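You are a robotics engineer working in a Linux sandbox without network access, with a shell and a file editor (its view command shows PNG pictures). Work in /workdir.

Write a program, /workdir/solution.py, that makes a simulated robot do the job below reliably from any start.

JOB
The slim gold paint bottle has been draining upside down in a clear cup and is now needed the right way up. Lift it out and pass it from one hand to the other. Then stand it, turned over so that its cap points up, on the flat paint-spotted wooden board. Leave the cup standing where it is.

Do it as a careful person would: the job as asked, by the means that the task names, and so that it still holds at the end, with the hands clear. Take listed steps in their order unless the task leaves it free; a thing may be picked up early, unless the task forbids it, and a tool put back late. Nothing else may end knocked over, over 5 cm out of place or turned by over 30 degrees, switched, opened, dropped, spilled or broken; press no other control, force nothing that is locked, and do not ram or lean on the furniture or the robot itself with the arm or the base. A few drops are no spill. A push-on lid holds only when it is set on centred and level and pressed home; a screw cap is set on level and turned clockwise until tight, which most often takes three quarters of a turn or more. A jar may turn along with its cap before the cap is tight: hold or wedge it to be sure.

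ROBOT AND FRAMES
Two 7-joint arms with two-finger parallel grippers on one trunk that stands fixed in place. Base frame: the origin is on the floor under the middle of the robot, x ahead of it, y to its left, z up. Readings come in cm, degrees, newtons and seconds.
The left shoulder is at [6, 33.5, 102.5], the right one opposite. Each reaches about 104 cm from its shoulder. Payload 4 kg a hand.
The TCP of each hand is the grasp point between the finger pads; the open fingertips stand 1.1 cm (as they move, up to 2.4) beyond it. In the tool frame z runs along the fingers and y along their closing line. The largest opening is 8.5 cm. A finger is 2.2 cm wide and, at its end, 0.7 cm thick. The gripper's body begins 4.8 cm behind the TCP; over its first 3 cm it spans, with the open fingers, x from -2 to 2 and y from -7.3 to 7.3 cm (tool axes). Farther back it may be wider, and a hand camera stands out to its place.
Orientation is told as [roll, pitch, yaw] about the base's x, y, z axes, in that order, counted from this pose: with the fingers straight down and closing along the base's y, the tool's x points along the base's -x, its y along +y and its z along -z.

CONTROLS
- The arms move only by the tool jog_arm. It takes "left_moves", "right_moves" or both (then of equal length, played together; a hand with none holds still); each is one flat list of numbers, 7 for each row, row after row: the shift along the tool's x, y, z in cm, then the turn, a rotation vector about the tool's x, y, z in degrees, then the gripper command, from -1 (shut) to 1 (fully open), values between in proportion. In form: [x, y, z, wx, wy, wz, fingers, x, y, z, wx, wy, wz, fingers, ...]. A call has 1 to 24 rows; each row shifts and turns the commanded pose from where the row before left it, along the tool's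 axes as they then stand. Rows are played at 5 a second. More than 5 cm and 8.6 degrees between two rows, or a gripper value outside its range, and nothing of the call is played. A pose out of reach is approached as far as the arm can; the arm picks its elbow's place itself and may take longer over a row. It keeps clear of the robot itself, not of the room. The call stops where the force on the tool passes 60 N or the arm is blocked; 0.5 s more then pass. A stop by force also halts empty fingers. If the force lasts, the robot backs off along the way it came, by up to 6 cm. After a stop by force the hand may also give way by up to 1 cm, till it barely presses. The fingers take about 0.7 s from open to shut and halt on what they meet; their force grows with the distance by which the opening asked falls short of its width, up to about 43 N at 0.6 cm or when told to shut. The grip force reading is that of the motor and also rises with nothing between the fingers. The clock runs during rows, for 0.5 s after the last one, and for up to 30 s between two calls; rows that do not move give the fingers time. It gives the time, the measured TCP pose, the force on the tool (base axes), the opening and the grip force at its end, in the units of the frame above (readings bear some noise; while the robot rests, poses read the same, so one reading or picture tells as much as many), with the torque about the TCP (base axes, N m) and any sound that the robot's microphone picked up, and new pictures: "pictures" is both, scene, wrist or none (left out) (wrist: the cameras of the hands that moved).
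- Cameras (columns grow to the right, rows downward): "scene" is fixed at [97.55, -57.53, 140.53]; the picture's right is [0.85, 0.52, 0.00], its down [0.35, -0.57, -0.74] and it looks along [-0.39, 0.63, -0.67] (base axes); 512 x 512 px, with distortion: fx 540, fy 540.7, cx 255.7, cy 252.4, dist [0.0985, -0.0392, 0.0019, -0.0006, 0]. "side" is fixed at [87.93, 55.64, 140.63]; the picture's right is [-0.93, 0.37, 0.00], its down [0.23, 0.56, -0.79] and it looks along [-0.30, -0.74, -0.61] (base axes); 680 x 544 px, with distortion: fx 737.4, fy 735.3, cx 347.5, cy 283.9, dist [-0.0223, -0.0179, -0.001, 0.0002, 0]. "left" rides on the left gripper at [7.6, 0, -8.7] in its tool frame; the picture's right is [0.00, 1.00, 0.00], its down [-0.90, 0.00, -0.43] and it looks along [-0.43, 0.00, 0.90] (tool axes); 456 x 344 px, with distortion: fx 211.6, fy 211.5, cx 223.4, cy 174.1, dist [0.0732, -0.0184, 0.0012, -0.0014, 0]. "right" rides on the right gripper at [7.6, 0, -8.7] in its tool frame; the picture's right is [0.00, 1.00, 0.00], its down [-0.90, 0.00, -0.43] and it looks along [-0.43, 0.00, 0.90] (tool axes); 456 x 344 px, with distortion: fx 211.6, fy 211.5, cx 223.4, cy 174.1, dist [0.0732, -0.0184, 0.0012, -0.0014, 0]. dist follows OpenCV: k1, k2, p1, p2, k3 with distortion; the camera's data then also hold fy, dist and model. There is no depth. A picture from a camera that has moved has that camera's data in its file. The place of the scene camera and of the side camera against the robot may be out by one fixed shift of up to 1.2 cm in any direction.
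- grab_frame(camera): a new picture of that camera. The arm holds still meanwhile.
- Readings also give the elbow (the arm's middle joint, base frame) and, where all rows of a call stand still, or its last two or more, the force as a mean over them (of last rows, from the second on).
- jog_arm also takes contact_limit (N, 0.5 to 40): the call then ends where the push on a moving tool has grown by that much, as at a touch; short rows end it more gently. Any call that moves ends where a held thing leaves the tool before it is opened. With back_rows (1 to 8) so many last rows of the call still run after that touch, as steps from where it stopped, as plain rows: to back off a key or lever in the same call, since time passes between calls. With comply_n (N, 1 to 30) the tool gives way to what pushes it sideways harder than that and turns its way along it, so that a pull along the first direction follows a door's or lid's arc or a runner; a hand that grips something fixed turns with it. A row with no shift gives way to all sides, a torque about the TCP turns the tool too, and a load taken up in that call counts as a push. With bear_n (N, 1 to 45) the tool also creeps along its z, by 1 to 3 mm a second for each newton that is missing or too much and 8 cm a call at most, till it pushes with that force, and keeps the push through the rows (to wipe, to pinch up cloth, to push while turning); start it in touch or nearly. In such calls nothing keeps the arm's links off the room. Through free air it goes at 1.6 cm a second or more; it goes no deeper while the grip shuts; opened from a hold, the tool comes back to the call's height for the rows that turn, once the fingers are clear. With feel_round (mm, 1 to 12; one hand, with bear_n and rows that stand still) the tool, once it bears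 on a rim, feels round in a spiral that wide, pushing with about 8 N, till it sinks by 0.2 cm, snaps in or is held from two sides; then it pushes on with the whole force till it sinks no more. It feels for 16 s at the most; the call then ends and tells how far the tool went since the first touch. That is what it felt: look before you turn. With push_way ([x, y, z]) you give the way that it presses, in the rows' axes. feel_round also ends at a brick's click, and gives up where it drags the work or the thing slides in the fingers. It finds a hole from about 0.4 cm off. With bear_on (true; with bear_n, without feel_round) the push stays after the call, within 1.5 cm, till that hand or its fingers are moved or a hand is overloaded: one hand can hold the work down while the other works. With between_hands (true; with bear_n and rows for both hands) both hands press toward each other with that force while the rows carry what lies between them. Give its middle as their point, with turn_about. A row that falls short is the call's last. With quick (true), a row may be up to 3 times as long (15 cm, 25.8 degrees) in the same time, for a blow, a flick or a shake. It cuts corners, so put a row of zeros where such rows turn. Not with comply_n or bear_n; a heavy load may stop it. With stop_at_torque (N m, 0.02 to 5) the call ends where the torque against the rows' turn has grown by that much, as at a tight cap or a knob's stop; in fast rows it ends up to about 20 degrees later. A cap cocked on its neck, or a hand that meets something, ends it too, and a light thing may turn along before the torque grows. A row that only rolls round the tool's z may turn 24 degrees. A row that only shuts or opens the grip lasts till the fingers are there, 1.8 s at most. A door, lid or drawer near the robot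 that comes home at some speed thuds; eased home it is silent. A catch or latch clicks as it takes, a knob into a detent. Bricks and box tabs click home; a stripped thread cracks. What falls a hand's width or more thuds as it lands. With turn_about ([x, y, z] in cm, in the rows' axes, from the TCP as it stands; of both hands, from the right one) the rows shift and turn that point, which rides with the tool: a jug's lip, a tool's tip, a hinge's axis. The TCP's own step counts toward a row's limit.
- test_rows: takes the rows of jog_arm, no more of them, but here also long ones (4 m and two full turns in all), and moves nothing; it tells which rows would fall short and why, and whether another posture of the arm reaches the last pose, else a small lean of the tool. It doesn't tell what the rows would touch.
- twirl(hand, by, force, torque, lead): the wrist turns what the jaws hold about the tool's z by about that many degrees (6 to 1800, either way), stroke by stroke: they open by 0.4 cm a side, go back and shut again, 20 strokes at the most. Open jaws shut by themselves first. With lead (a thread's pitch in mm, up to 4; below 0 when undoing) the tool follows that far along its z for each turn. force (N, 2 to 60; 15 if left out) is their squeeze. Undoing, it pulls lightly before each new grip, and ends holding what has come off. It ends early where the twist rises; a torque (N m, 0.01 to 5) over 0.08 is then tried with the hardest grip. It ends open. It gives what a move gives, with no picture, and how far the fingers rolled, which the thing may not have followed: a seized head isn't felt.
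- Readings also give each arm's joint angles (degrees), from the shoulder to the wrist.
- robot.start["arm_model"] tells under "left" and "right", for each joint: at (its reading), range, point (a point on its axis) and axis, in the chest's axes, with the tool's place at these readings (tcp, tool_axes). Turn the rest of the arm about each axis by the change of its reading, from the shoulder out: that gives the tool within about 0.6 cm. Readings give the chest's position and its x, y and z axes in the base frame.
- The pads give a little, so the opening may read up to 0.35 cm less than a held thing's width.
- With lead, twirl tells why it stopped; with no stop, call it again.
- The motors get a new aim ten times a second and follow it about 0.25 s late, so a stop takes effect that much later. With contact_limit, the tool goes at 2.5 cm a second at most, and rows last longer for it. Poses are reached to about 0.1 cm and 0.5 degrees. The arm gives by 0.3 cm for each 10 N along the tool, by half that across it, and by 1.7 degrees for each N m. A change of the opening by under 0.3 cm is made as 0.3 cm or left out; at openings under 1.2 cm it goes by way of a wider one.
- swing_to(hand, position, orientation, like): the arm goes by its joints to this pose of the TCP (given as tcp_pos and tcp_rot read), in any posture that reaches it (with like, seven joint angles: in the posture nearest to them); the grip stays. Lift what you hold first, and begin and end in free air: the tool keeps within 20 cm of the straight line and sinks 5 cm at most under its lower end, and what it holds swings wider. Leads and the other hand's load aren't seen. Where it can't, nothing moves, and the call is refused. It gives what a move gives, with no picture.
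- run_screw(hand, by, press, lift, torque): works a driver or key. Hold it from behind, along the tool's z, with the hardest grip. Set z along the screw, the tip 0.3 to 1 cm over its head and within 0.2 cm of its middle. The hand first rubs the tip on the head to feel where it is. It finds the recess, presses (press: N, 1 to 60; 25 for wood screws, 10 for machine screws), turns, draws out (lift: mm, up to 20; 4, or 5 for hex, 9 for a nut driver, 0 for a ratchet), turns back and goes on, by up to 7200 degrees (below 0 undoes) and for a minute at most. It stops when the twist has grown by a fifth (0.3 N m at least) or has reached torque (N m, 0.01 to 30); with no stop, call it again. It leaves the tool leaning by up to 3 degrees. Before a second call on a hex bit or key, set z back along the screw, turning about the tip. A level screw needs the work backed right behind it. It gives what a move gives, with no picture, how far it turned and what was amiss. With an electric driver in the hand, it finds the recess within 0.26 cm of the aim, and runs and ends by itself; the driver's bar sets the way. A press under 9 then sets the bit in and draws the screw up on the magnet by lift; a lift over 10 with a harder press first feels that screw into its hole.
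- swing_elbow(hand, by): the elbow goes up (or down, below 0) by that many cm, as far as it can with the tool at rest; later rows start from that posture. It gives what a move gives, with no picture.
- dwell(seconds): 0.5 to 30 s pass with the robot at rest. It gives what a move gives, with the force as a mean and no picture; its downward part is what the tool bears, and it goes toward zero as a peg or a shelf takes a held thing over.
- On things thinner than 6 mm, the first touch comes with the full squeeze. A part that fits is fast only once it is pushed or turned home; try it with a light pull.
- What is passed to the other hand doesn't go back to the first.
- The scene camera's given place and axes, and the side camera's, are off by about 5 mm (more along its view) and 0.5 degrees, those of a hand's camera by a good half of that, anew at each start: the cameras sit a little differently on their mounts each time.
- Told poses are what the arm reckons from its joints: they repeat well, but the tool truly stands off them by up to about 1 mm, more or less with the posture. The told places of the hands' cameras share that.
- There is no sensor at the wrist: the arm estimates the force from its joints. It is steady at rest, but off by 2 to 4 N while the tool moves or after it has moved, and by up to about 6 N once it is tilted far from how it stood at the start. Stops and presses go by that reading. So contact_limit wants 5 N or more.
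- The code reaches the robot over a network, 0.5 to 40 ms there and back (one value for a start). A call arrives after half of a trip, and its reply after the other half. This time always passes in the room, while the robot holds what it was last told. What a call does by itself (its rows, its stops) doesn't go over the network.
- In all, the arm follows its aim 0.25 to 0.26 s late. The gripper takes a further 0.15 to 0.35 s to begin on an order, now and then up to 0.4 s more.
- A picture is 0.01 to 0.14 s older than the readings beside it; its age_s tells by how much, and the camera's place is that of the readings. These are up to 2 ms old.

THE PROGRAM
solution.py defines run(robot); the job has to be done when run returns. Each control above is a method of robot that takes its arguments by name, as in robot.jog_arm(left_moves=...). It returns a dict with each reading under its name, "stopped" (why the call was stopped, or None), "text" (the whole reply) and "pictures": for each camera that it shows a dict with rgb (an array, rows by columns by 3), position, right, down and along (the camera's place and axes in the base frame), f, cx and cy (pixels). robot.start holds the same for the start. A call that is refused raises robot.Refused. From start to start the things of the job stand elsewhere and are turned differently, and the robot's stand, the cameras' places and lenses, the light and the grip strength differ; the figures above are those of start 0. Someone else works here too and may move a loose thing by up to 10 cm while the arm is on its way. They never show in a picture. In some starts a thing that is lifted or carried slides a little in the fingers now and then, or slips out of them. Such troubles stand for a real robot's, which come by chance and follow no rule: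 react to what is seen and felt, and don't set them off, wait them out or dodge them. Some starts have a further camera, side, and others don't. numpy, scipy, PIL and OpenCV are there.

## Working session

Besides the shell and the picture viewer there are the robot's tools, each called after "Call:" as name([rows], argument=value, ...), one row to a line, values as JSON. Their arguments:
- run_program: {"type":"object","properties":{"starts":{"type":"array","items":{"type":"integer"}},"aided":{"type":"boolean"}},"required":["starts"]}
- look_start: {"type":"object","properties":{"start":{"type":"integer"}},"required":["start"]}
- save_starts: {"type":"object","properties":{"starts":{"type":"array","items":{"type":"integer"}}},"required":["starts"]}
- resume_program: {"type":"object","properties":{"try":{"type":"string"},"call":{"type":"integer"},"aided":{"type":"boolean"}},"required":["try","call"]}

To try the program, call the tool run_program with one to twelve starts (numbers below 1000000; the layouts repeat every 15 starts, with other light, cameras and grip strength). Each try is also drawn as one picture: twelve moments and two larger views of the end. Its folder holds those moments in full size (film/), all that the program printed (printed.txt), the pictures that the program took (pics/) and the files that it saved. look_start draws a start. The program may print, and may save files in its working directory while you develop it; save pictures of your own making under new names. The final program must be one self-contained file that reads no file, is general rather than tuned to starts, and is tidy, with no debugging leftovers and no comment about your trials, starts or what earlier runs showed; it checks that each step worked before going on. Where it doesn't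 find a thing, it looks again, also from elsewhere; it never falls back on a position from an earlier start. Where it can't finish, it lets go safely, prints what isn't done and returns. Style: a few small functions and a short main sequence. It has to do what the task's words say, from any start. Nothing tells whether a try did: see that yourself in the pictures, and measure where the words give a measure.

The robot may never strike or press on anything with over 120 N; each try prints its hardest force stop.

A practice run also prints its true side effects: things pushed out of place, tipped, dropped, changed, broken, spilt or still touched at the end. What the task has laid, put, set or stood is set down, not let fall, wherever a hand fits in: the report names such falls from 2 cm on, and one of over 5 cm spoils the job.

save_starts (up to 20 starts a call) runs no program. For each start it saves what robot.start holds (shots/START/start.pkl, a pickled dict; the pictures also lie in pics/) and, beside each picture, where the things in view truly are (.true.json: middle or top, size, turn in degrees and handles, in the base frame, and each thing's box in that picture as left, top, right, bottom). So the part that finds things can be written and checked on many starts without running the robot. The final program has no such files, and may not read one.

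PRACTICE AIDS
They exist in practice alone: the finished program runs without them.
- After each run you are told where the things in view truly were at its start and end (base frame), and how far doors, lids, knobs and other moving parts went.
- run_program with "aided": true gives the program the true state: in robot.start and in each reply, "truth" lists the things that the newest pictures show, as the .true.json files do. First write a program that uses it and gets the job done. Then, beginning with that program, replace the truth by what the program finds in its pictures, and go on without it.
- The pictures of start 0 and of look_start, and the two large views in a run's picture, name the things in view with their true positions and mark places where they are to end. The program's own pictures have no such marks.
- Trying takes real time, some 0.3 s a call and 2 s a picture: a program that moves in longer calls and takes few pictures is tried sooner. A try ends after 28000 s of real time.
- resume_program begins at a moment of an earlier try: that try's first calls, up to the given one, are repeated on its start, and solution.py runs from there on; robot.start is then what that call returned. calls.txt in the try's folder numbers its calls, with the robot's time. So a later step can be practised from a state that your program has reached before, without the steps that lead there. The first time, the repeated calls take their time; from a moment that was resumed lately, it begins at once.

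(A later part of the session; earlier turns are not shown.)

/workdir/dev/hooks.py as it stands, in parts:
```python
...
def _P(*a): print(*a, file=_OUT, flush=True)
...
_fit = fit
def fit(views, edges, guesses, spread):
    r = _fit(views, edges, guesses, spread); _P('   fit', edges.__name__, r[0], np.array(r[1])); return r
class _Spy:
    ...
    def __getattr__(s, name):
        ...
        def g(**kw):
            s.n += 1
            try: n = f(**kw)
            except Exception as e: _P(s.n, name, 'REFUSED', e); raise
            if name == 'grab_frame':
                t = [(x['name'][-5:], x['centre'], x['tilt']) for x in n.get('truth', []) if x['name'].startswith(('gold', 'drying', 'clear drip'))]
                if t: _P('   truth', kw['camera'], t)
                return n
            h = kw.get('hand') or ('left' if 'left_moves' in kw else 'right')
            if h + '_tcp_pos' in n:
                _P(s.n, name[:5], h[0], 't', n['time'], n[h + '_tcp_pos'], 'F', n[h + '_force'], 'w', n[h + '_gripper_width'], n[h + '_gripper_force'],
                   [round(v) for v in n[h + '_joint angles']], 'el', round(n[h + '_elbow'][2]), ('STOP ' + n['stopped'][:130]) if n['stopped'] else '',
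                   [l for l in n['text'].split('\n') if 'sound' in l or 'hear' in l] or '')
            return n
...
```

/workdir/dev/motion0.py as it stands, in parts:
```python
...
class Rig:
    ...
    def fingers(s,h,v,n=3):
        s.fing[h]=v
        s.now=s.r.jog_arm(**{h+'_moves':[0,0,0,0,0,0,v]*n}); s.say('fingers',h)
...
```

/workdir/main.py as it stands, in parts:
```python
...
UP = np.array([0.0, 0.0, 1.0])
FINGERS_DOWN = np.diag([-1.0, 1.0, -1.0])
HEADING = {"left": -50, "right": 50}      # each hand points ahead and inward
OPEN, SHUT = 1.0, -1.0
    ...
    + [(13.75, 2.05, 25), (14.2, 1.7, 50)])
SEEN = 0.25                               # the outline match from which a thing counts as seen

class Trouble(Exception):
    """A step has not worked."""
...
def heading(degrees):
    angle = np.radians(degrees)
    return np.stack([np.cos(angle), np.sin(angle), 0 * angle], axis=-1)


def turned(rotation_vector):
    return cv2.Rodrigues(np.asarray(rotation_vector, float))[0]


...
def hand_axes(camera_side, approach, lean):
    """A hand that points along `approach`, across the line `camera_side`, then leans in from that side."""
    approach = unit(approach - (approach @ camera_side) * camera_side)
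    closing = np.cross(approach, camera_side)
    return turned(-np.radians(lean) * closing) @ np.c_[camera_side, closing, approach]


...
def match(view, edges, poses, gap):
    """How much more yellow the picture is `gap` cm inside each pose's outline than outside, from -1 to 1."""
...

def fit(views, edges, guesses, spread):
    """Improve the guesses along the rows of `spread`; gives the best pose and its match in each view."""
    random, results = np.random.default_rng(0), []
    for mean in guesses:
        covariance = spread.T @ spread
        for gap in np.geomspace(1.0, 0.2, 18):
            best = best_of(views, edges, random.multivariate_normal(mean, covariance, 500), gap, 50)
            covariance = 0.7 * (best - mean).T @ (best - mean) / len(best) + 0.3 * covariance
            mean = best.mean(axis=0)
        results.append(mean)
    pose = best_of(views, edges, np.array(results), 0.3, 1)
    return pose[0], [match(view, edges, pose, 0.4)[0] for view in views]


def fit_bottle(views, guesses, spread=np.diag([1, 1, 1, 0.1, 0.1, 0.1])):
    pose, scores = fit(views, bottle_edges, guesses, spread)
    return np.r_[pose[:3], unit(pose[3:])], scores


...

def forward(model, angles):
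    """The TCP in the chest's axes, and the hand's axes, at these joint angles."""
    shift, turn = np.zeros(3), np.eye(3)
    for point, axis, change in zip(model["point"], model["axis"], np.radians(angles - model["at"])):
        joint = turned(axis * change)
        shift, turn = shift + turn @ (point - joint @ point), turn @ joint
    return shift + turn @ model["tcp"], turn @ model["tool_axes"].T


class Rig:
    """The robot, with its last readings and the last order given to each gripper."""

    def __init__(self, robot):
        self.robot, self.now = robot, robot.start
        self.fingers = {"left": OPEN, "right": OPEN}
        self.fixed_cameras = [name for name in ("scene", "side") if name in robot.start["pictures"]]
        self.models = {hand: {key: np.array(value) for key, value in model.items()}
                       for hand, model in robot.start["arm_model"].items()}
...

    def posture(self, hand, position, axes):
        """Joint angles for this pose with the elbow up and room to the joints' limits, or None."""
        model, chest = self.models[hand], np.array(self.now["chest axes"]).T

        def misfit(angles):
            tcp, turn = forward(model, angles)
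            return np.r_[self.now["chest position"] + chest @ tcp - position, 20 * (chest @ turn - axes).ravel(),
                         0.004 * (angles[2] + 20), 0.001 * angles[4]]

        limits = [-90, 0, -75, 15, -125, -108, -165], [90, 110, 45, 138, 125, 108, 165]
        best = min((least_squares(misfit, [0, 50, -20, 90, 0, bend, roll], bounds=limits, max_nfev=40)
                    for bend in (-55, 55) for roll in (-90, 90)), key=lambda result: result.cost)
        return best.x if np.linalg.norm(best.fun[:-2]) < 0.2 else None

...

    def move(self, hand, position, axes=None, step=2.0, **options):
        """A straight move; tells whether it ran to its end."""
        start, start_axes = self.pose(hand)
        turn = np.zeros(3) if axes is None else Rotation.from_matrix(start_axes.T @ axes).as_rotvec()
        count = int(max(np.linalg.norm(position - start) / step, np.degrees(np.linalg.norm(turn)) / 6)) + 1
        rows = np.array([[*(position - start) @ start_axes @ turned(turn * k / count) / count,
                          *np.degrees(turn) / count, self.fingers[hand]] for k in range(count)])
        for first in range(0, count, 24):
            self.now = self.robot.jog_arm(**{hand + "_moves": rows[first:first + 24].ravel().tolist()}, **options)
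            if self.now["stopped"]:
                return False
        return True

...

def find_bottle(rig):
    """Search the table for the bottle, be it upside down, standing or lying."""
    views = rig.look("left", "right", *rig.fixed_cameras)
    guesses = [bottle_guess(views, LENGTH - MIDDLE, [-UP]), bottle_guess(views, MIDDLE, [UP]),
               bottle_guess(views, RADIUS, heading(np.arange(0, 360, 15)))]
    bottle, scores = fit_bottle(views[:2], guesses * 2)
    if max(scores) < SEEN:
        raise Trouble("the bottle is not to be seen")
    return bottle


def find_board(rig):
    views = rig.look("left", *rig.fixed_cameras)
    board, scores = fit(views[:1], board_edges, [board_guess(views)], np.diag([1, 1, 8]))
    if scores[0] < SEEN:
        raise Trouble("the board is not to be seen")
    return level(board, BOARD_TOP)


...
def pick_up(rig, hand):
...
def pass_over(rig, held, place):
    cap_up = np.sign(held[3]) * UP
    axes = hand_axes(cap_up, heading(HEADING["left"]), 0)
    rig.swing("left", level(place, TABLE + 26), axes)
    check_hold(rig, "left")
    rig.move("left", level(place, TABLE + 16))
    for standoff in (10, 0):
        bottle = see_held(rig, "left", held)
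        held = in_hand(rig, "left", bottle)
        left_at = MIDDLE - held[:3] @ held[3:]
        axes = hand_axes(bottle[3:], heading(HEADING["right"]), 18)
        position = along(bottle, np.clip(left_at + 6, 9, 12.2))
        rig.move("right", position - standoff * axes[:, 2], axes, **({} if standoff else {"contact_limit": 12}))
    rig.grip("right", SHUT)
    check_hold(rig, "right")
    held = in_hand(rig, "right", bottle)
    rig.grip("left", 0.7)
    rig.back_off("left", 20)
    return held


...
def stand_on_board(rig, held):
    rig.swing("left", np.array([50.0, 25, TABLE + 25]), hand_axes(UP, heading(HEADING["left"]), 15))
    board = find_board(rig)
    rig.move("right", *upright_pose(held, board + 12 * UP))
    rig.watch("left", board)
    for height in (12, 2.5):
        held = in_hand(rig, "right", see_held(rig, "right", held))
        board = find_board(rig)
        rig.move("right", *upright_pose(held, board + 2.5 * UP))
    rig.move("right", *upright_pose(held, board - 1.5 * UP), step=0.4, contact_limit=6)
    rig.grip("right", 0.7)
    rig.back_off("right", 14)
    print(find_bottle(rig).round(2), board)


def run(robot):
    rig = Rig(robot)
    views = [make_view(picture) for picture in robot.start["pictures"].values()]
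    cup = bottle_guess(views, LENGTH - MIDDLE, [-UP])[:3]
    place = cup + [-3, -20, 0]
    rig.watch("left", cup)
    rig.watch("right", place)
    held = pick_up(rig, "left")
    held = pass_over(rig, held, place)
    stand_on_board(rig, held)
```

View /workdir/runs/004_start14/film.png

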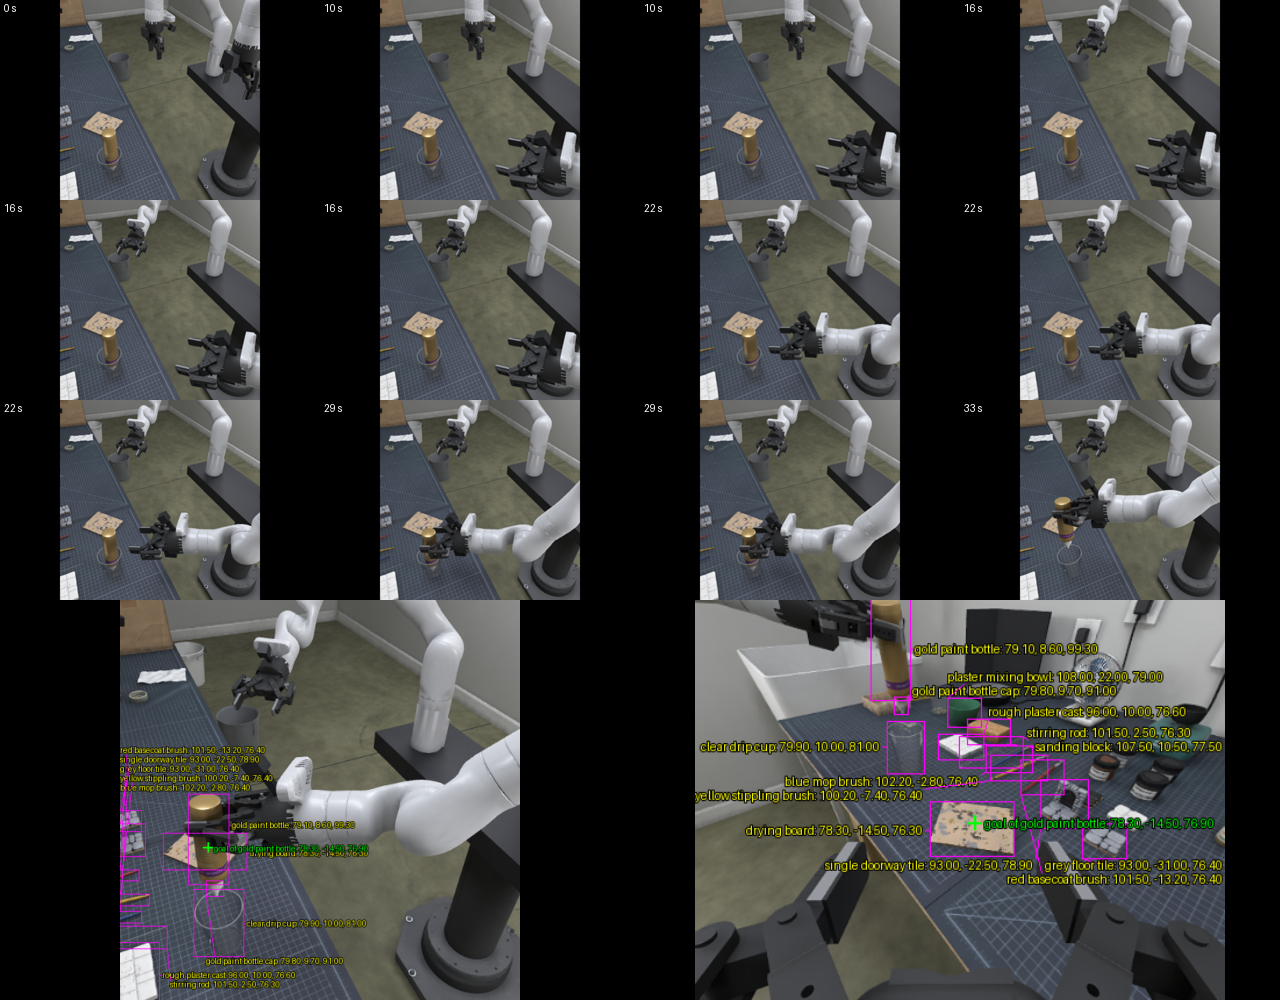

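```bash
cd /workdir; cat > dev/t3.py <<'E'
import sys,pickle,time; sys.path.insert(0,'/workdir')
from main import *
class R: start=pickle.load(open('shots/0/start.pkl','rb'))
rig=Rig(R)
print(rig.posture('left',np.array([76.,-11,102]),hand_axes(-UP,heading(-50),0)).round())
def post(hand,position,axes,j3):
    model=rig.models[hand]
    def misfit(a):
        tcp,turn=forward(model,a); return np.r_[rig.now["chest position"]+tcp-position,20*(turn-axes).ravel(),0.01*(a[2]-j3)]
    rs=[least_squares(misfit,[0,50,j3,90,0,-40,roll],max_nfev=40) for roll in (-120,60)]
    b=min(rs,key=lambda r:r.cost); return b.x.round().astype(int)
for name,hand,p,ax in [('watch','left',[62,28,99],hand_axes(UP,heading(-50),15)),('watch35','left',[58,24,99],hand_axes(UP,heading(-35),15)),('grip','left',[79,8,91],hand_axes(UP,heading(-40),12)),
   ('offer50','left',[76,-11,92],hand_axes(-UP,heading(-50),0)),('offer50 hi','left',[76,-11,102],hand_axes(-UP,heading(-50),0)),('offer35','left',[76,-11,92],hand_axes(-UP,heading(-35),0)),('offer50 back','left',[63,4,92],hand_axes(-UP,heading(-50),0)),
   ('rwatch','right',[59,-31,99],hand_axes(UP,heading(50),15)),('take','right',[76,-11,98],hand_axes(UP,heading(50),18)),('place','right',[74,-32,86],hand_axes(UP,heading(35),18)),('place','right',[64,-6,86],hand_axes(UP,heading(35),18))]:
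    print('%-13s'%name,*[post(hand,np.array(p,float),ax,j) for j in (-20,-45,-70)])
E
python3 dev/t3.py
```

```text
[ 17.  56.  -9.  86.  36. -53. 165.]
watch         [-40  42 -20 113  89 -58 -27] [-56  50 -45 113  97 -40 -28] [-66  66 -70 112 121 -17 -44]
watch35       [-32  35 -20 136  52 -59  -2] [-49  43 -45 135  44 -46  13] [ -61   60  -70  135   18  -33 -311]
grip          [ -6  60 -20  94  42 -46  -5] [-20  68 -45  94  37 -33  20] [-29  84 -70  93  12 -23  66]
offer50       [ 11  69 -20  83  37 -56 179] [  -2   77  -45   83   41  -44 -162] [-10  91 -70  83  38 -30 227]
offer50 hi    [  11   57  -20   86   37  -49 -187] [ -2  65 -45  85  37 -38 193] [ -10   79  -70   85   26  -27 -133]
offer35       [  18   67  -20   89    9  -62 -166] [   5   76  -45   88   14  -59 -143] [ -3  91 -70  88  17 -53 244]
offer50 back  [  -7   63  -20  117   46  -76 -168] [-23  74 -45 117  47 -58 210] [ -35   94  -70  117   35  -37 -117]
rwatch        [-46  41 -20 115  94 -61 -27] [-62  49 -45 115 102 -43 -30] [-73  65 -70 114 129 -20 -49]
take          [-13  49 -20  92  76 -39 -36] [-26  56 -45  91  83 -23 -29] [-35  70 -70  91 104  -1 -34]
place         [-33  60 -20 101  67 -47 -11] [-47  70 -45 100  68 -28   2] [-57  86 -70 100  18  -7  70]
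place         [  2  57 -20 123  16 -65  16] [-15  68 -45 122  10 -60  43] [ -27   88  -70  122   -1  -58 -280]
```

```bash
cd /workdir; cat main.py > solution.py; cat >> solution.py <<'E'

def run(robot):
    class S: pass
    import pickle
    st=dict(robot.start); 
    print('has model', 'arm_model' in st)
    model={k:np.array(v) for k,v in pickle.load(open('/workdir/shots/14/start.pkl','rb'))['arm_model']['left'].items()} if 'arm_model' not in st else {k:np.array(v) for k,v in st['arm_model']['left'].items()}
    q0=np.array(st['left_joint angles'])
    def go(tag,q):
        q=np.array(q,float); p,R=forward(model,q); p=p+st['chest position']
        e=Rotation.from_matrix(R@FINGERS_DOWN).as_euler('xyz',degrees=True)
        try:
            n=robot.swing_to(hand='left',position=p.tolist(),orientation=e.tolist(),like=q.tolist()); print(tag,'ok',n['time'],n['left_tcp_pos'],n['left_joint angles'],n['stopped']); return True
        except robot.Refused as x: print(tag,'refused',x,p.round())
    for tag,q in [('same as before',[17,56,-9,86,36,-53,165]),('neg',[-6,72,-58,85,32,-32,-150]),('roll+',q0+[0,0,0,0,0,0,160]),('roll-',q0-[0,0,0,0,0,0,160]),('roll90',q0-[0,0,0,0,0,0,90]),('shift',[8,50,-27,86,40,-40,0])]:
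        if go(tag,q): go('back',q0)
E
```

```text
(no output)
```

Call:
resume_program(try="004_start14", call=14)

```text
start 14: the program ran to its end; ended at 70 s after 9 calls; force stops 0; side effects: gold paint is still touched; picture: runs/005_start14/film.png
truly, at the start (base frame, cm): gold paint bottle middle [79.2, 8.9, 86.4], turned -54.0 degrees; drying board middle [78.3, -14.5, 76.3], turned 129.0 degrees
truly, at the end (base frame, cm): gold paint bottle middle [79.1, 8.6, 99.3], turned -55.0 degrees; drying board middle [78.3, -14.5, 76.3], turned 129.0 degrees; gold paint bottle cap middle [79.8, 9.7, 90.9], turned -55.0 degrees; clear drip cup middle [79.9, 10.0, 81.0], turned -89.0 degrees; rough plaster cast middle [96.0, 10.0, 76.6], turned -90.0 degrees; stirring rod middle [101.5, 2.5, 76.3], turned 0.0 degrees; blue mop brush middle [102.2, -2.8, 76.4], turned 1.0 degrees; yellow stippling brush middle [100.2, -7.4, 76.4], turned -6.0 degrees; sanding block middle [107.5, 10.5, 77.5], turned -81.0 degrees; grey floor tile middle [93.0, -31.0, 76.4], turned -85.0 degrees; plaster mixing bowl middle [108.0, 22.0, 79.0], turned -90.0 degrees; single doorway tile middle [93.0, -22.5, 78.9], turned -90.0 degrees; red basecoat brush middle [101.5, -13.2, 76.4], turned 5.0 degrees
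has model True
same as before refused it found no way there; nothing moved [ 76. -11. 101.]
neg refused it found no way there; nothing moved [ 76. -12. 101.]
roll+ refused it found no way there; nothing moved [ 79.   8. 104.]
roll- ok 45.2 [78.52, 8.16, 103.91] [-11.4, 45.9, -30.4, 94.9, 42.0, -30.0, -161.0] None
back ok 57.1 [78.5, 8.11, 103.91] [-9.9, 45.2, -27.8, 94.9, 43.2, -30.8, -4.0] None
roll90 ok 62.2 [78.51, 8.12, 103.93] [-11.0, 45.7, -29.6, 94.9, 42.5, -30.3, -92.1] None
back ok 67.3 [78.53, 8.16, 103.91] [-9.5, 45.0, -27.0, 94.9, 43.4, -31.1, -4.7] None
shift ok 68.8 [73.88, -12.75, 109.82] [7.8, 50.1, -27.3, 86.0, 40.0, -39.9, 0.4] None
back ok 70.3 [78.62, 8.14, 103.92] [-10.0, 45.3, -27.8, 94.7, 43.7, -30.9, -4.2] None
```

```bash
cd /workdir; cat main.py > solution.py; cat >> solution.py <<'E'

def run(robot):
    rig=Rig(robot); rig.fingers['left']=SHUT; st=robot.start; model=rig.models['left']
    def go(tag,q):
        q=np.array(q,float); p,R=forward(model,q); p=p+st['chest position']
        e=Rotation.from_matrix(R@FINGERS_DOWN).as_euler('xyz',degrees=True)
        try:
            rig.now=n=robot.swing_to(hand='left',position=p.tolist(),orientation=e.tolist(),like=q.tolist()); print(tag,'ok',n['time'],n['left_tcp_pos'],n['left_joint angles'],n['stopped']); return True
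        except robot.Refused as x: print(tag,'refused',x,p.round())
    rig.move('left',np.array([76,-11,104.]))
    q0=np.array(rig.now['left_joint angles']); print(q0)
    for tag,q in [('same as before',[17,56,-9,86,36,-53,165]),('neg',[-6,72,-58,85,32,-32,-150]),('roll+',q0+[0,0,0,0,0,0,150])]:
        if go(tag,q): go('back',q0)
    rig.move('left',np.array([76,-11,95.]))
    q0=np.array(rig.now['left_joint angles']); print(q0)
    for tag,q in [('neg low',[-6,84,-58,83,38,-36,-145])]:
        if go(tag,q): go('back',q0)
E
```

```text
(no output)
```

Call:
resume_program(try="004_start14", call=14)

```text
start 14: the program ran to its end; ended at 54 s after 7 calls; force stops 0; side effects: gold paint is still touched; picture: runs/006_start14/film.png
truly, at the start (base frame, cm): gold paint bottle middle [79.2, 8.9, 86.4], turned -54.0 degrees; drying board middle [78.3, -14.5, 76.3], turned 129.0 degrees
truly, at the end (base frame, cm): gold paint bottle middle [76.5, -10.5, 90.3], turned -54.0 degrees; drying board middle [78.3, -14.5, 76.3], turned 129.0 degrees; gold paint bottle cap middle [77.2, -9.4, 82.0], turned -54.0 degrees; clear drip cup middle [79.9, 10.0, 81.0], turned -89.0 degrees; single doorway tile middle [93.0, -22.5, 78.9], turned -90.0 degrees; yellow stippling brush middle [100.2, -7.4, 76.4], turned -6.0 degrees; grey floor tile middle [93.0, -31.0, 76.4], turned -85.0 degrees; red basecoat brush middle [101.5, -13.2, 76.4], turned 5.0 degrees; primed floor tile middle [101.5, -23.0, 76.4], turned -89.0 degrees; blue mop brush middle [102.2, -2.8, 76.4], turned 1.0 degrees; rough plaster cast middle [96.0, 10.0, 76.6], turned -90.0 degrees; stirring rod middle [101.5, 2.5, 76.3], turned 0.0 degrees; bare floor tile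 middle [101.5, -31.0, 76.3], turned -93.0 degrees; brown paint pot lid middle [111.5, -21.2, 79.9], turned -90.0 degrees; brown paint pot middle [111.5, -21.2, 78.0], turned -90.0 degrees; sanding block middle [107.5, 10.5, 77.5], turned -81.0 degrees
[ 20.3  46.1 -14.1  87.2  11.  -28.5  10.2]
same as before refused it found no way there; nothing moved [ 76. -11. 101.]
neg refused it found no way there; nothing moved [ 76. -12. 101.]
roll+ ok 44.1 [76.1, -10.93, 103.99] [21.6, 45.8, -11.7, 87.4, 12.6, -28.9, 157.0] None
back ok 52.5 [76.1, -11.0, 104.02] [19.8, 46.1, -14.9, 87.1, 10.9, -28.1, 10.8] None
[ 20.7  55.1 -13.3  89.   10.9 -38.9  12.6]
neg low refused it found no way there; nothing moved [ 76. -11.  91.]
```

```bash
cd /workdir; python3 - <<'E'
s=open('solution.py').read()
s=s[:s.index("    rig.move('left',np.array([76,-11,104.]))")]
s+='''    rig.move('left',np.array([76,-11,104.]))
    go('elbow out',[-6,72,-58,85,32,-32,35])
    q0=np.array(rig.now['left_joint angles']); print(q0)
    for d in (180,170,160,150,120,90):
        if go(f'roll {d}',q0-[0,0,0,0,0,0,d]): break
    go('rest',q0-[0,0,0,0,0,0,180])
    go('neg low',[-6,84,-58,83,38,-36,-145])
    go('up and back',q0)
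'''
open('solution.py','w').write(s)
E
```

```text
(no output)
```

Call:
resume_program(try="004_start14", call=14)

```text
start 14: the program ran to its end; ended at 50 s after 8 calls; force stops 0; side effects: gold paint is still touched; picture: runs/007_start14/film.png
truly, at the start (base frame, cm): gold paint bottle middle [79.2, 8.9, 86.4], turned -54.0 degrees; drying board middle [78.3, -14.5, 76.3], turned 129.0 degrees
truly, at the end (base frame, cm): gold paint bottle middle [76.5, -12.5, 95.5], turned -34.0 degrees; drying board middle [78.3, -14.5, 76.3], turned 129.0 degrees; gold paint bottle cap middle [77.7, -14.2, 103.7], turned -34.0 degrees; clear drip cup middle [79.9, 10.0, 81.0], turned -89.0 degrees; single doorway tile middle [93.0, -22.5, 78.9], turned -90.0 degrees; grey floor tile middle [93.0, -31.0, 76.4], turned -85.0 degrees; yellow stippling brush middle [100.2, -7.4, 76.4], turned -6.0 degrees; red basecoat brush middle [101.5, -13.2, 76.4], turned 5.0 degrees; primed floor tile middle [101.5, -23.0, 76.4], turned -89.0 degrees; blue mop brush middle [102.2, -2.8, 76.4], turned 1.0 degrees; stirring rod middle [101.5, 2.5, 76.3], turned 0.0 degrees; rough plaster cast middle [96.0, 10.0, 76.6], turned -90.0 degrees; bare floor tile middle [101.5, -31.0, 76.3], turned -93.0 degrees; brown paint pot lid middle [111.5, -21.2, 79.9], turned -90.0 degrees; brown paint pot middle [111.5, -21.2, 78.0], turned -90.0 degrees; sanding block middle [107.5, 10.5, 77.5], turned -81.0 degrees
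elbow out ok 38.4 [75.62, -11.78, 101.09] [-5.7, 71.3, -56.8, 84.9, 32.8, -32.3, 33.2] None
[ -5.7  71.3 -56.8  84.9  32.8 -32.3  33.2]
roll 180 refused it found no way there; nothing moved [ 76. -12. 101.]
roll 170 refused it found no way there; nothing moved [ 76. -12. 101.]
roll 160 ok 46.9 [75.68, -11.67, 101.06] [-6.7, 72.9, -59.7, 84.8, 31.8, -31.0, -122.7] None
rest ok 48.8 [75.67, -11.72, 101.07] [-5.3, 70.8, -55.8, 85.0, 32.9, -32.9, -147.7] None
neg low ok 50.1 [75.81, -11.43, 91.03] [-5.8, 83.5, -57.3, 82.9, 38.0, -36.2, -145.9] None
up and back refused it found no way there; nothing moved [ 76. -12. 101.]
```

```bash
cd /workdir; python3 - <<'E'
s=open('main.py').read()
a=s.index("    def posture(self"); b=s.index("    def move(self")
s=s[:a]+'''    def pose_at(self, hand, angles):
        """Where the hand would stand at these joint angles."""
        model, position, turn = self.models[hand], np.array(self.now["chest position"]), np.array(self.now["chest axes"]).T
        for point, axis, change in zip(model["point"], model["axis"], np.radians(angles - model["at"])):
            joint = turned(axis * change)
            position, turn = position + turn @ (point - joint @ point), turn @ joint
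        return position + turn @ model["tcp"], turn @ model["tool_axes"].T

    def posture(self, hand, position, axes):
        """Joint angles for this pose with the elbow up and room to the joints' limits, or None."""
        def misfit(angles):
            reached, turn = self.pose_at(hand, angles)
            return np.r_[reached - position, 20 * (turn - axes).ravel(), 0.004 * (angles[2] + 45)]

        limits = [-100, 0, -90, 15, -60, -108, -160], [90, 110, 45, 138, 135, 108, 160]
        best = min((least_squares(misfit, [0, 50, -45, 90, 30, bend, roll], bounds=limits, max_nfev=40)
                    for bend in (-45, 45) for roll in (-100, 60)), key=lambda result: result.cost)
        return best.x if np.linalg.norm(best.fun[:-1]) < 0.2 else None

    def swing(self, hand, position, axes):
        """A long move through free air, by the joints, in legs that turn no joint by more than 100 degrees."""
        start, goal = np.array(self.now[hand + "_joint angles"]), self.posture(hand, position, axes)
        if goal is None:
            raise Trouble(f"the {hand} hand cannot reach {position.round()}")
        legs = np.linspace(start, goal, int(np.abs(goal - start).max() / 100) + 2)[1:]
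        poses = [self.pose_at(hand, angles) for angles in legs[:-1]] + [(position, axes)]
        for angles, (point, turn) in zip(legs, poses):
            orientation = Rotation.from_matrix(turn @ FINGERS_DOWN).as_euler("xyz", degrees=True)
            self.now = self.robot.swing_to(hand=hand, position=point.tolist(), orientation=orientation.tolist(),
                                           like=angles.tolist())

'''+s[b:]
a=s.index("def forward("); b=s.index("class Rig:")
s=s[:a]+s[b:]
s=s.replace('hand_axes(cap_up, heading(HEADING["left"]), 0)','hand_axes(cap_up, heading(HEADING["left"]), 5)')
open('main.py','w').write(s)
s=open('dev/hooks.py').read()
s=s.replace("if t: _P(","if t and kw['camera'] in ('left','right'): _P(")
open('dev/hooks.py','w').write(s)
E
cat main.py dev/hooks.py > solution.py
```

```text
(no output)
```

Call:
run_program(starts=[13,14], aided=true)

```text
start 13: the program crashed; ended at 73 s after 31 calls; force stops 0; side effects: gold paint is still touched; picture: runs/008_start13/film.png
truly, at the start (base frame, cm): gold paint bottle middle [79.2, 3.8, 86.4], turned -54.0 degrees; drying board middle [71.5, -33.3, 76.3], turned 10.0 degrees; clear drip cup middle [80.0, 5.0, 81.0], turned -90.0 degrees; gold paint bottle cap middle [79.9, 4.8, 78.1], turned -54.0 degrees
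truly, at the end (base frame, cm): gold paint bottle middle [76.2, -16.6, 96.8], turned -35.0 degrees; drying board middle [71.5, -33.3, 76.3], turned 10.0 degrees; gold paint bottle cap middle [76.7, -17.2, 105.1], turned -35.0 degrees; clear drip cup middle [80.0, 5.0, 81.0], turned -90.0 degrees; single doorway tile middle [93.0, -27.5, 78.9], turned -90.0 degrees; grey floor tile middle [93.0, -36.0, 76.4], turned -85.0 degrees; yellow stippling brush middle [100.2, -12.4, 76.4], turned -6.0 degrees; red basecoat brush middle [101.5, -18.2, 76.4], turned 5.0 degrees; primed floor tile middle [101.5, -28.0, 76.4], turned -89.0 degrees; blue mop brush middle [102.2, -7.8, 76.4], turned 1.0 degrees; stirring rod middle [101.5, -2.5, 76.3], turned 0.0 degrees; rough plaster cast middle [96.0, 5.0, 76.6], turned -90.0 degrees; bare floor tile middle [101.5, -36.0, 76.3], turned -93.0 degrees; brown paint pot lid middle [111.5, -26.2, 79.9], turned -90.0 degrees; brown paint pot middle [111.5, -26.2, 78.0], turned -90.0 degrees; sanding block middle [107.5, 5.5, 77.5], turned -81.0 degrees
Traceback (most recent call last):
  File "solution.py", line 392, in run
    def run(robot): _run(_Spy(robot))
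                    ~~~~^^^^^^^^^^^^^
  File "solution.py", line 362, in run
    stand_on_board(rig, held)
    ~~~~~~~~~~~~~~^^^^^^^^^^^
  File "solution.py", line 340, in stand_on_board
    board = find_board(rig)
  File "solution.py", line 267, in find_board
    raise Trouble("the board is not to be seen")
<run_path>.Trouble: the board is not to be seen

start 14: the program crashed; ended at 71 s after 31 calls; force stops 0; side effects: gold paint is still touched; picture: runs/008_start14/film.png
truly, at the start (base frame, cm): gold paint bottle middle [79.2, 8.9, 86.4], turned -54.0 degrees; drying board middle [78.3, -14.5, 76.3], turned 129.0 degrees
truly, at the end (base frame, cm): gold paint bottle middle [76.3, -12.0, 96.6], turned -34.0 degrees; drying board middle [78.3, -14.5, 76.3], turned 129.0 degrees; gold paint bottle cap middle [77.0, -13.0, 104.9], turned -34.0 degrees; single doorway tile middle [93.0, -22.5, 78.9], turned -90.0 degrees; clear drip cup middle [80.0, 10.0, 81.0], turned -90.0 degrees; grey floor tile middle [93.0, -31.0, 76.4], turned -85.0 degrees; yellow stippling brush middle [100.2, -7.4, 76.4], turned -6.0 degrees; red basecoat brush middle [101.5, -13.2, 76.4], turned 5.0 degrees; primed floor tile middle [101.5, -23.0, 76.4], turned -89.0 degrees; blue mop brush middle [102.2, -2.8, 76.4], turned 1.0 degrees; stirring rod middle [101.5, 2.5, 76.3], turned 0.0 degrees; rough plaster cast middle [96.0, 10.0, 76.6], turned -90.0 degrees; bare floor tile middle [101.5, -31.0, 76.3], turned -93.0 degrees; brown paint pot lid middle [111.5, -21.2, 79.9], turned -90.0 degrees; brown paint pot middle [111.5, -21.2, 78.0], turned -90.0 degrees; black ink pot lid middle [111.5, -30.0, 79.9], turned -90.0 degrees
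Traceback (most recent call last):
  File "solution.py", line 392, in run
    def run(robot): _run(_Spy(robot))
                    ~~~~^^^^^^^^^^^^^
  File "solution.py", line 362, in run
    stand_on_board(rig, held)
    ~~~~~~~~~~~~~~^^^^^^^^^^^
  File "solution.py", line 340, in stand_on_board
    board = find_board(rig)
  File "solution.py", line 267, in find_board
    raise Trouble("the board is not to be seen")
<run_path>.Trouble: the board is not to be seen
```

```bash
cd /workdir; cut -c1-180 runs/008_start13/out.txt | tail -26; grep board_e runs/008_start14/out.txt; ls runs/008_start13/pics | grep png | tr '\n' ' '
cat > dev/mont.py <<'E'
import sys,cv2,numpy as np,glob
# usage: mont.py cols file...
cols=int(sys.argv[1]); ims=[]
for f in sys.argv[2:]:
    im=cv2.imread(f); s=min(456/im.shape[1],344/im.shape[0]); im=cv2.resize(im,None,fx=s,fy=s,interpolation=cv2.INTER_AREA)
    c=np.zeros((344,456,3),np.uint8); c[:im.shape[0],:im.shape[1]]=im
    p=f.split('/'); cv2.putText(c,p[1][4:]+' '+p[-1][:-4],(4,16),0,0.5,(0,0,255),2); ims.append(c)
while len(ims)%cols: ims.append(np.zeros_like(ims[0]))
cv2.imwrite('/workdir/v.png',np.vstack([np.hstack(ims[i:i+cols]) for i in range(0,len(ims),cols)]))
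E
python3 dev/mont.py 3 $(ls runs/008_start13/pics/*_right.png | tail -2) $(ls runs/008_start13/pics/*_left.png | tail -1) $(ls runs/008_start14/pics/*_right.png | tail -2) $(ls runs/008_start14/pics/*_left.png | tail -1)
```

```text
   truth left [('ottle', [79.2, 3.8, 86.4], 172), ('board', [71.5, -33.3, 76.3], 0), ('p cup', [80.0, 5.0, 81.0], 0), ('e cap', [79.9, 4.8, 78.1], 172)]
   truth right [('ottle', [79.2, 3.8, 86.4], 172), ('board', [71.5, -33.3, 76.3], 0), ('p cup', [80.0, 5.0, 81.0], 0), ('e cap', [79.9, 4.8, 78.1], 172)]
   fit bottle_edges [78.8   4.2  87.41  0.1   0.14 -1.28] [0.45 0.32]
9 swing l t 27.4 [70.86, 9.82, 93.5] F [-3.0, -0.5, -0.6] w 8.53 0.1 [-23, 61, -45, 112, 28, -44, 34] el 123  
   truth left [('ottle', [79.2, 3.8, 86.4], 172), ('board', [71.5, -33.3, 76.3], 0), ('p cup', [80.0, 5.0, 81.0], 0), ('e cap', [79.9, 4.8, 78.1], 172)]
   truth right [('ottle', [79.2, 3.8, 86.4], 172), ('board', [71.5, -33.3, 76.3], 0), ('p cup', [80.0, 5.0, 81.0], 0), ('e cap', [79.9, 4.8, 78.1], 172)]
   fit bottle_edges [78.82  4.06 87.35  0.11  0.1  -1.05] [0.5 0.3]
14 jog_a l t 34.9 [78.4, 3.69, 91.32] F [-2.9, -0.9, -1.1] w 8.53 0.0 [-14, 68, -44, 95, 26, -38, 35] el 119  
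15 jog_a l t 36.8 [78.38, 3.7, 91.3] F [-2.9, -0.7, -1.0] w 4.4 35.2 [-14, 68, -44, 95, 26, -38, 35] el 119  
16 jog_a l t 38.8 [78.49, 3.74, 103.98] F [-2.9, -1.5, -0.8] w 4.4 35.5 [-15, 54, -48, 94, 21, -26, 29] el 128  
17 swing l t 44.3 [78.45, -6.31, 103.51] F [-4.4, -2.1, -1.9] w 4.4 35.4 [-7, 63, -49, 87, 28, -34, -64] el 122  
18 swing l t 49.7 [75.97, -16.03, 101.99] F [-2.7, -0.9, -3.2] w 4.4 35.7 [2, 73, -52, 80, 35, -40, -157] el 115  
19 jog_a l t 51.2 [76.01, -15.98, 92.05] F [-3.0, -2.0, -3.2] w 4.4 35.7 [1, 86, -54, 76, 43, -44, -154] el 106  
   truth right [('ottle', [76.6, -17.0, 96.8], 5), ('board', [71.5, -33.3, 76.3], 0), ('e cap', [77.0, -17.6, 105.2], 5), ('p cup', [80.0, 5.0, 81.0], 0)]
   fit bottle_edges [ 76.28 -16.33  96.41   0.06  -0.08   1.  ] [0.52]
21 jog_a r t 53.9 [70.51, -24.02, 101.24] F [-0.9, -0.2, 1.0] w 8.53 0.1 [-43, 50, -44, 97, 105, -36, -52] el 130  
   truth right [('ottle', [76.6, -17.0, 96.8], 5), ('board', [71.5, -33.3, 76.3], 0), ('e cap', [77.0, -17.7, 105.2], 5), ('p cup', [80.0, 5.0, 81.0], 0)]
   fit bottle_edges [ 76.37 -16.43  96.17   0.05  -0.07   1.  ] [0.5]
23 jog_a r t 58.7 [76.42, -16.67, 98.11] F [0.2, -1.0, 0.6] w 8.53 0.0 [-32, 58, -46, 89, 101, -27, -48] el 125  
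24 jog_a r t 60.4 [76.64, -16.95, 98.16] F [1.9, -1.6, 0.6] w 4.37 35.7 [-33, 58, -46, 88, 101, -27, -47] el 125  
25 jog_a l t 62.9 [75.89, -15.81, 92.0] F [-2.8, -1.4, -0.5] w 7.28 0.0 [1, 85, -53, 77, 43, -45, -153] el 106  
26 jog_a l t 64.8 [63.21, -0.67, 90.29] F [-4.0, -3.7, -1.4] w 7.28 0.2 [-18, 83, -48, 112, 48, -62, -143] el 108  
27 swing l t 68.9 [59.29, 13.6, 101.24] F [-2.6, -0.8, -2.0] w 7.28 0.1 [-42, 61, -47, 123, 67, -54, -78] el 123  
28 swing l t 72.8 [50.03, 25.03, 101.02] F [-3.3, -0.9, 0.2] w 7.28 0.0 [-64, 38, -45, 134, 87, -47, -15] el 136  
   truth left [('ottle', [76.2, -16.6, 96.8], 5), ('board', [71.5, -33.3, 76.3], 0), ('e cap', [76.7, -17.2, 105.1], 5), ('p cup', [80.0, 5.0, 81.0], 0)]
   fit board_edges [ 71.16 -32.24  11.06] [0.18]
   fit board_edges [ 77.31 -13.96 130.25] [0.21]
000_left.png 000_right.png 000_scene.png 000_side.png 008_left.png 009_right.png 010_scene.png 011_side.png 014_left.png 015_right.png 016_scene.png 017_side.png 027_right.png 029_right.png 039_left.png 040_scene.png 041_side.png 
```

View /workdir/v.png

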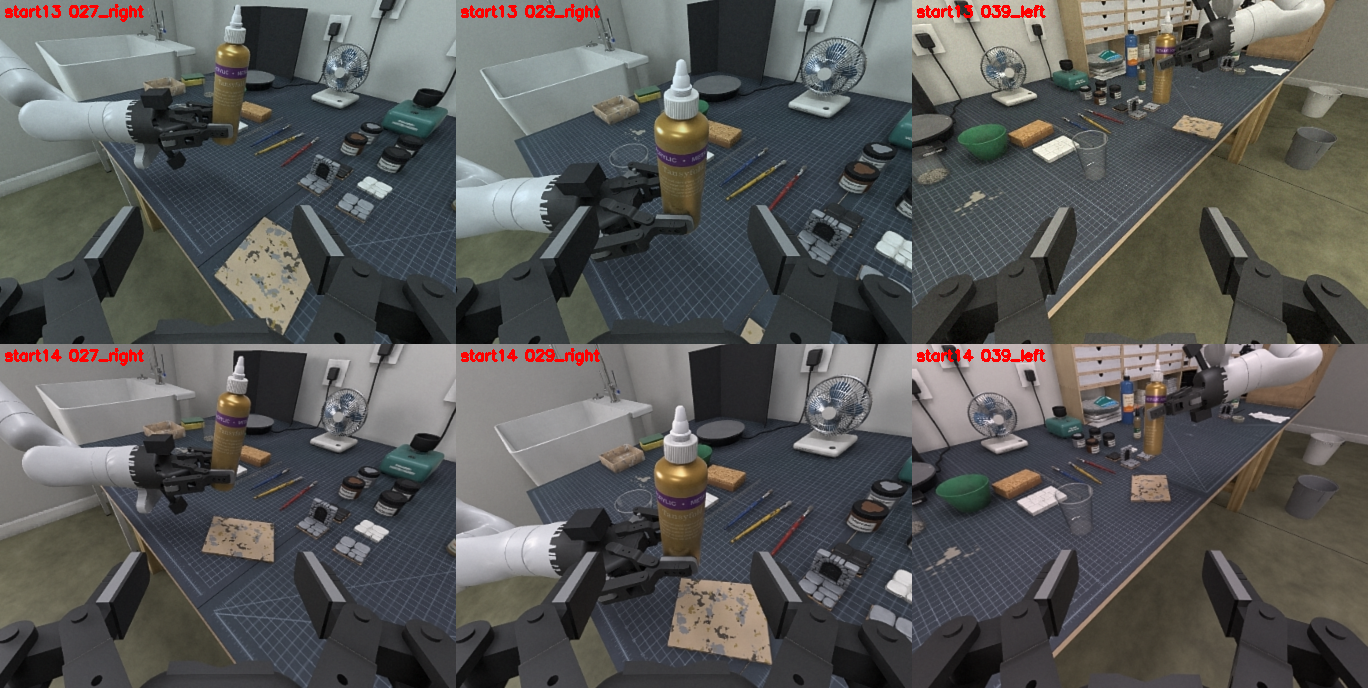

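```bash
cd /workdir; python3 - <<'E'
s=open('main.py').read()
s=s.replace("def fit(views, edges, guesses, spread):","def fit(views, edges, guesses, spread, finest):")
s=s.replace("np.geomspace(1.0, 0.2, 18)","np.geomspace(1.0, finest, 18)")
s=s.replace("np.array(results), 0.3, 1)","np.array(results), 2 * finest, 1)").replace("match(view, edges, pose, 0.4)[0]","match(view, edges, pose, 2 * finest)[0]")
s=s.replace("fit(views, bottle_edges, guesses, spread)","fit(views, bottle_edges, guesses, spread, 0.2)")
s=s.replace("np.diag([1, 1, 8]))","np.diag([1, 1, 8]), 0.6)")
s=s.replace("SEEN = 0.25 ","SEEN = 0.20 ")
s=s.replace("    print(find_bottle(rig).round(2), board)\n","    find_bottle(rig)\n")
s=s.replace('''    held = pick_up(rig, "left")
    held = pass_over(rig, held, place)
    stand_on_board(rig, held)
''','''    try:
        held = pick_up(rig, "left")
        held = pass_over(rig, held, place)
        stand_on_board(rig, held)
    except (Trouble, robot.Refused) as trouble:
        print("Not done:", trouble)
        robot.dwell(seconds=3)
''')
open('main.py','w').write(s)
s=open('dev/hooks.py').read()
s=s.replace("def fit(views, edges, guesses, spread):","def fit(views, edges, *a):").replace("_fit(views, edges, guesses, spread)","_fit(views, edges, *a)")
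open('dev/hooks.py','w').write(s)
E
cat main.py dev/hooks.py > solution.py
```

```text
(no output)
```

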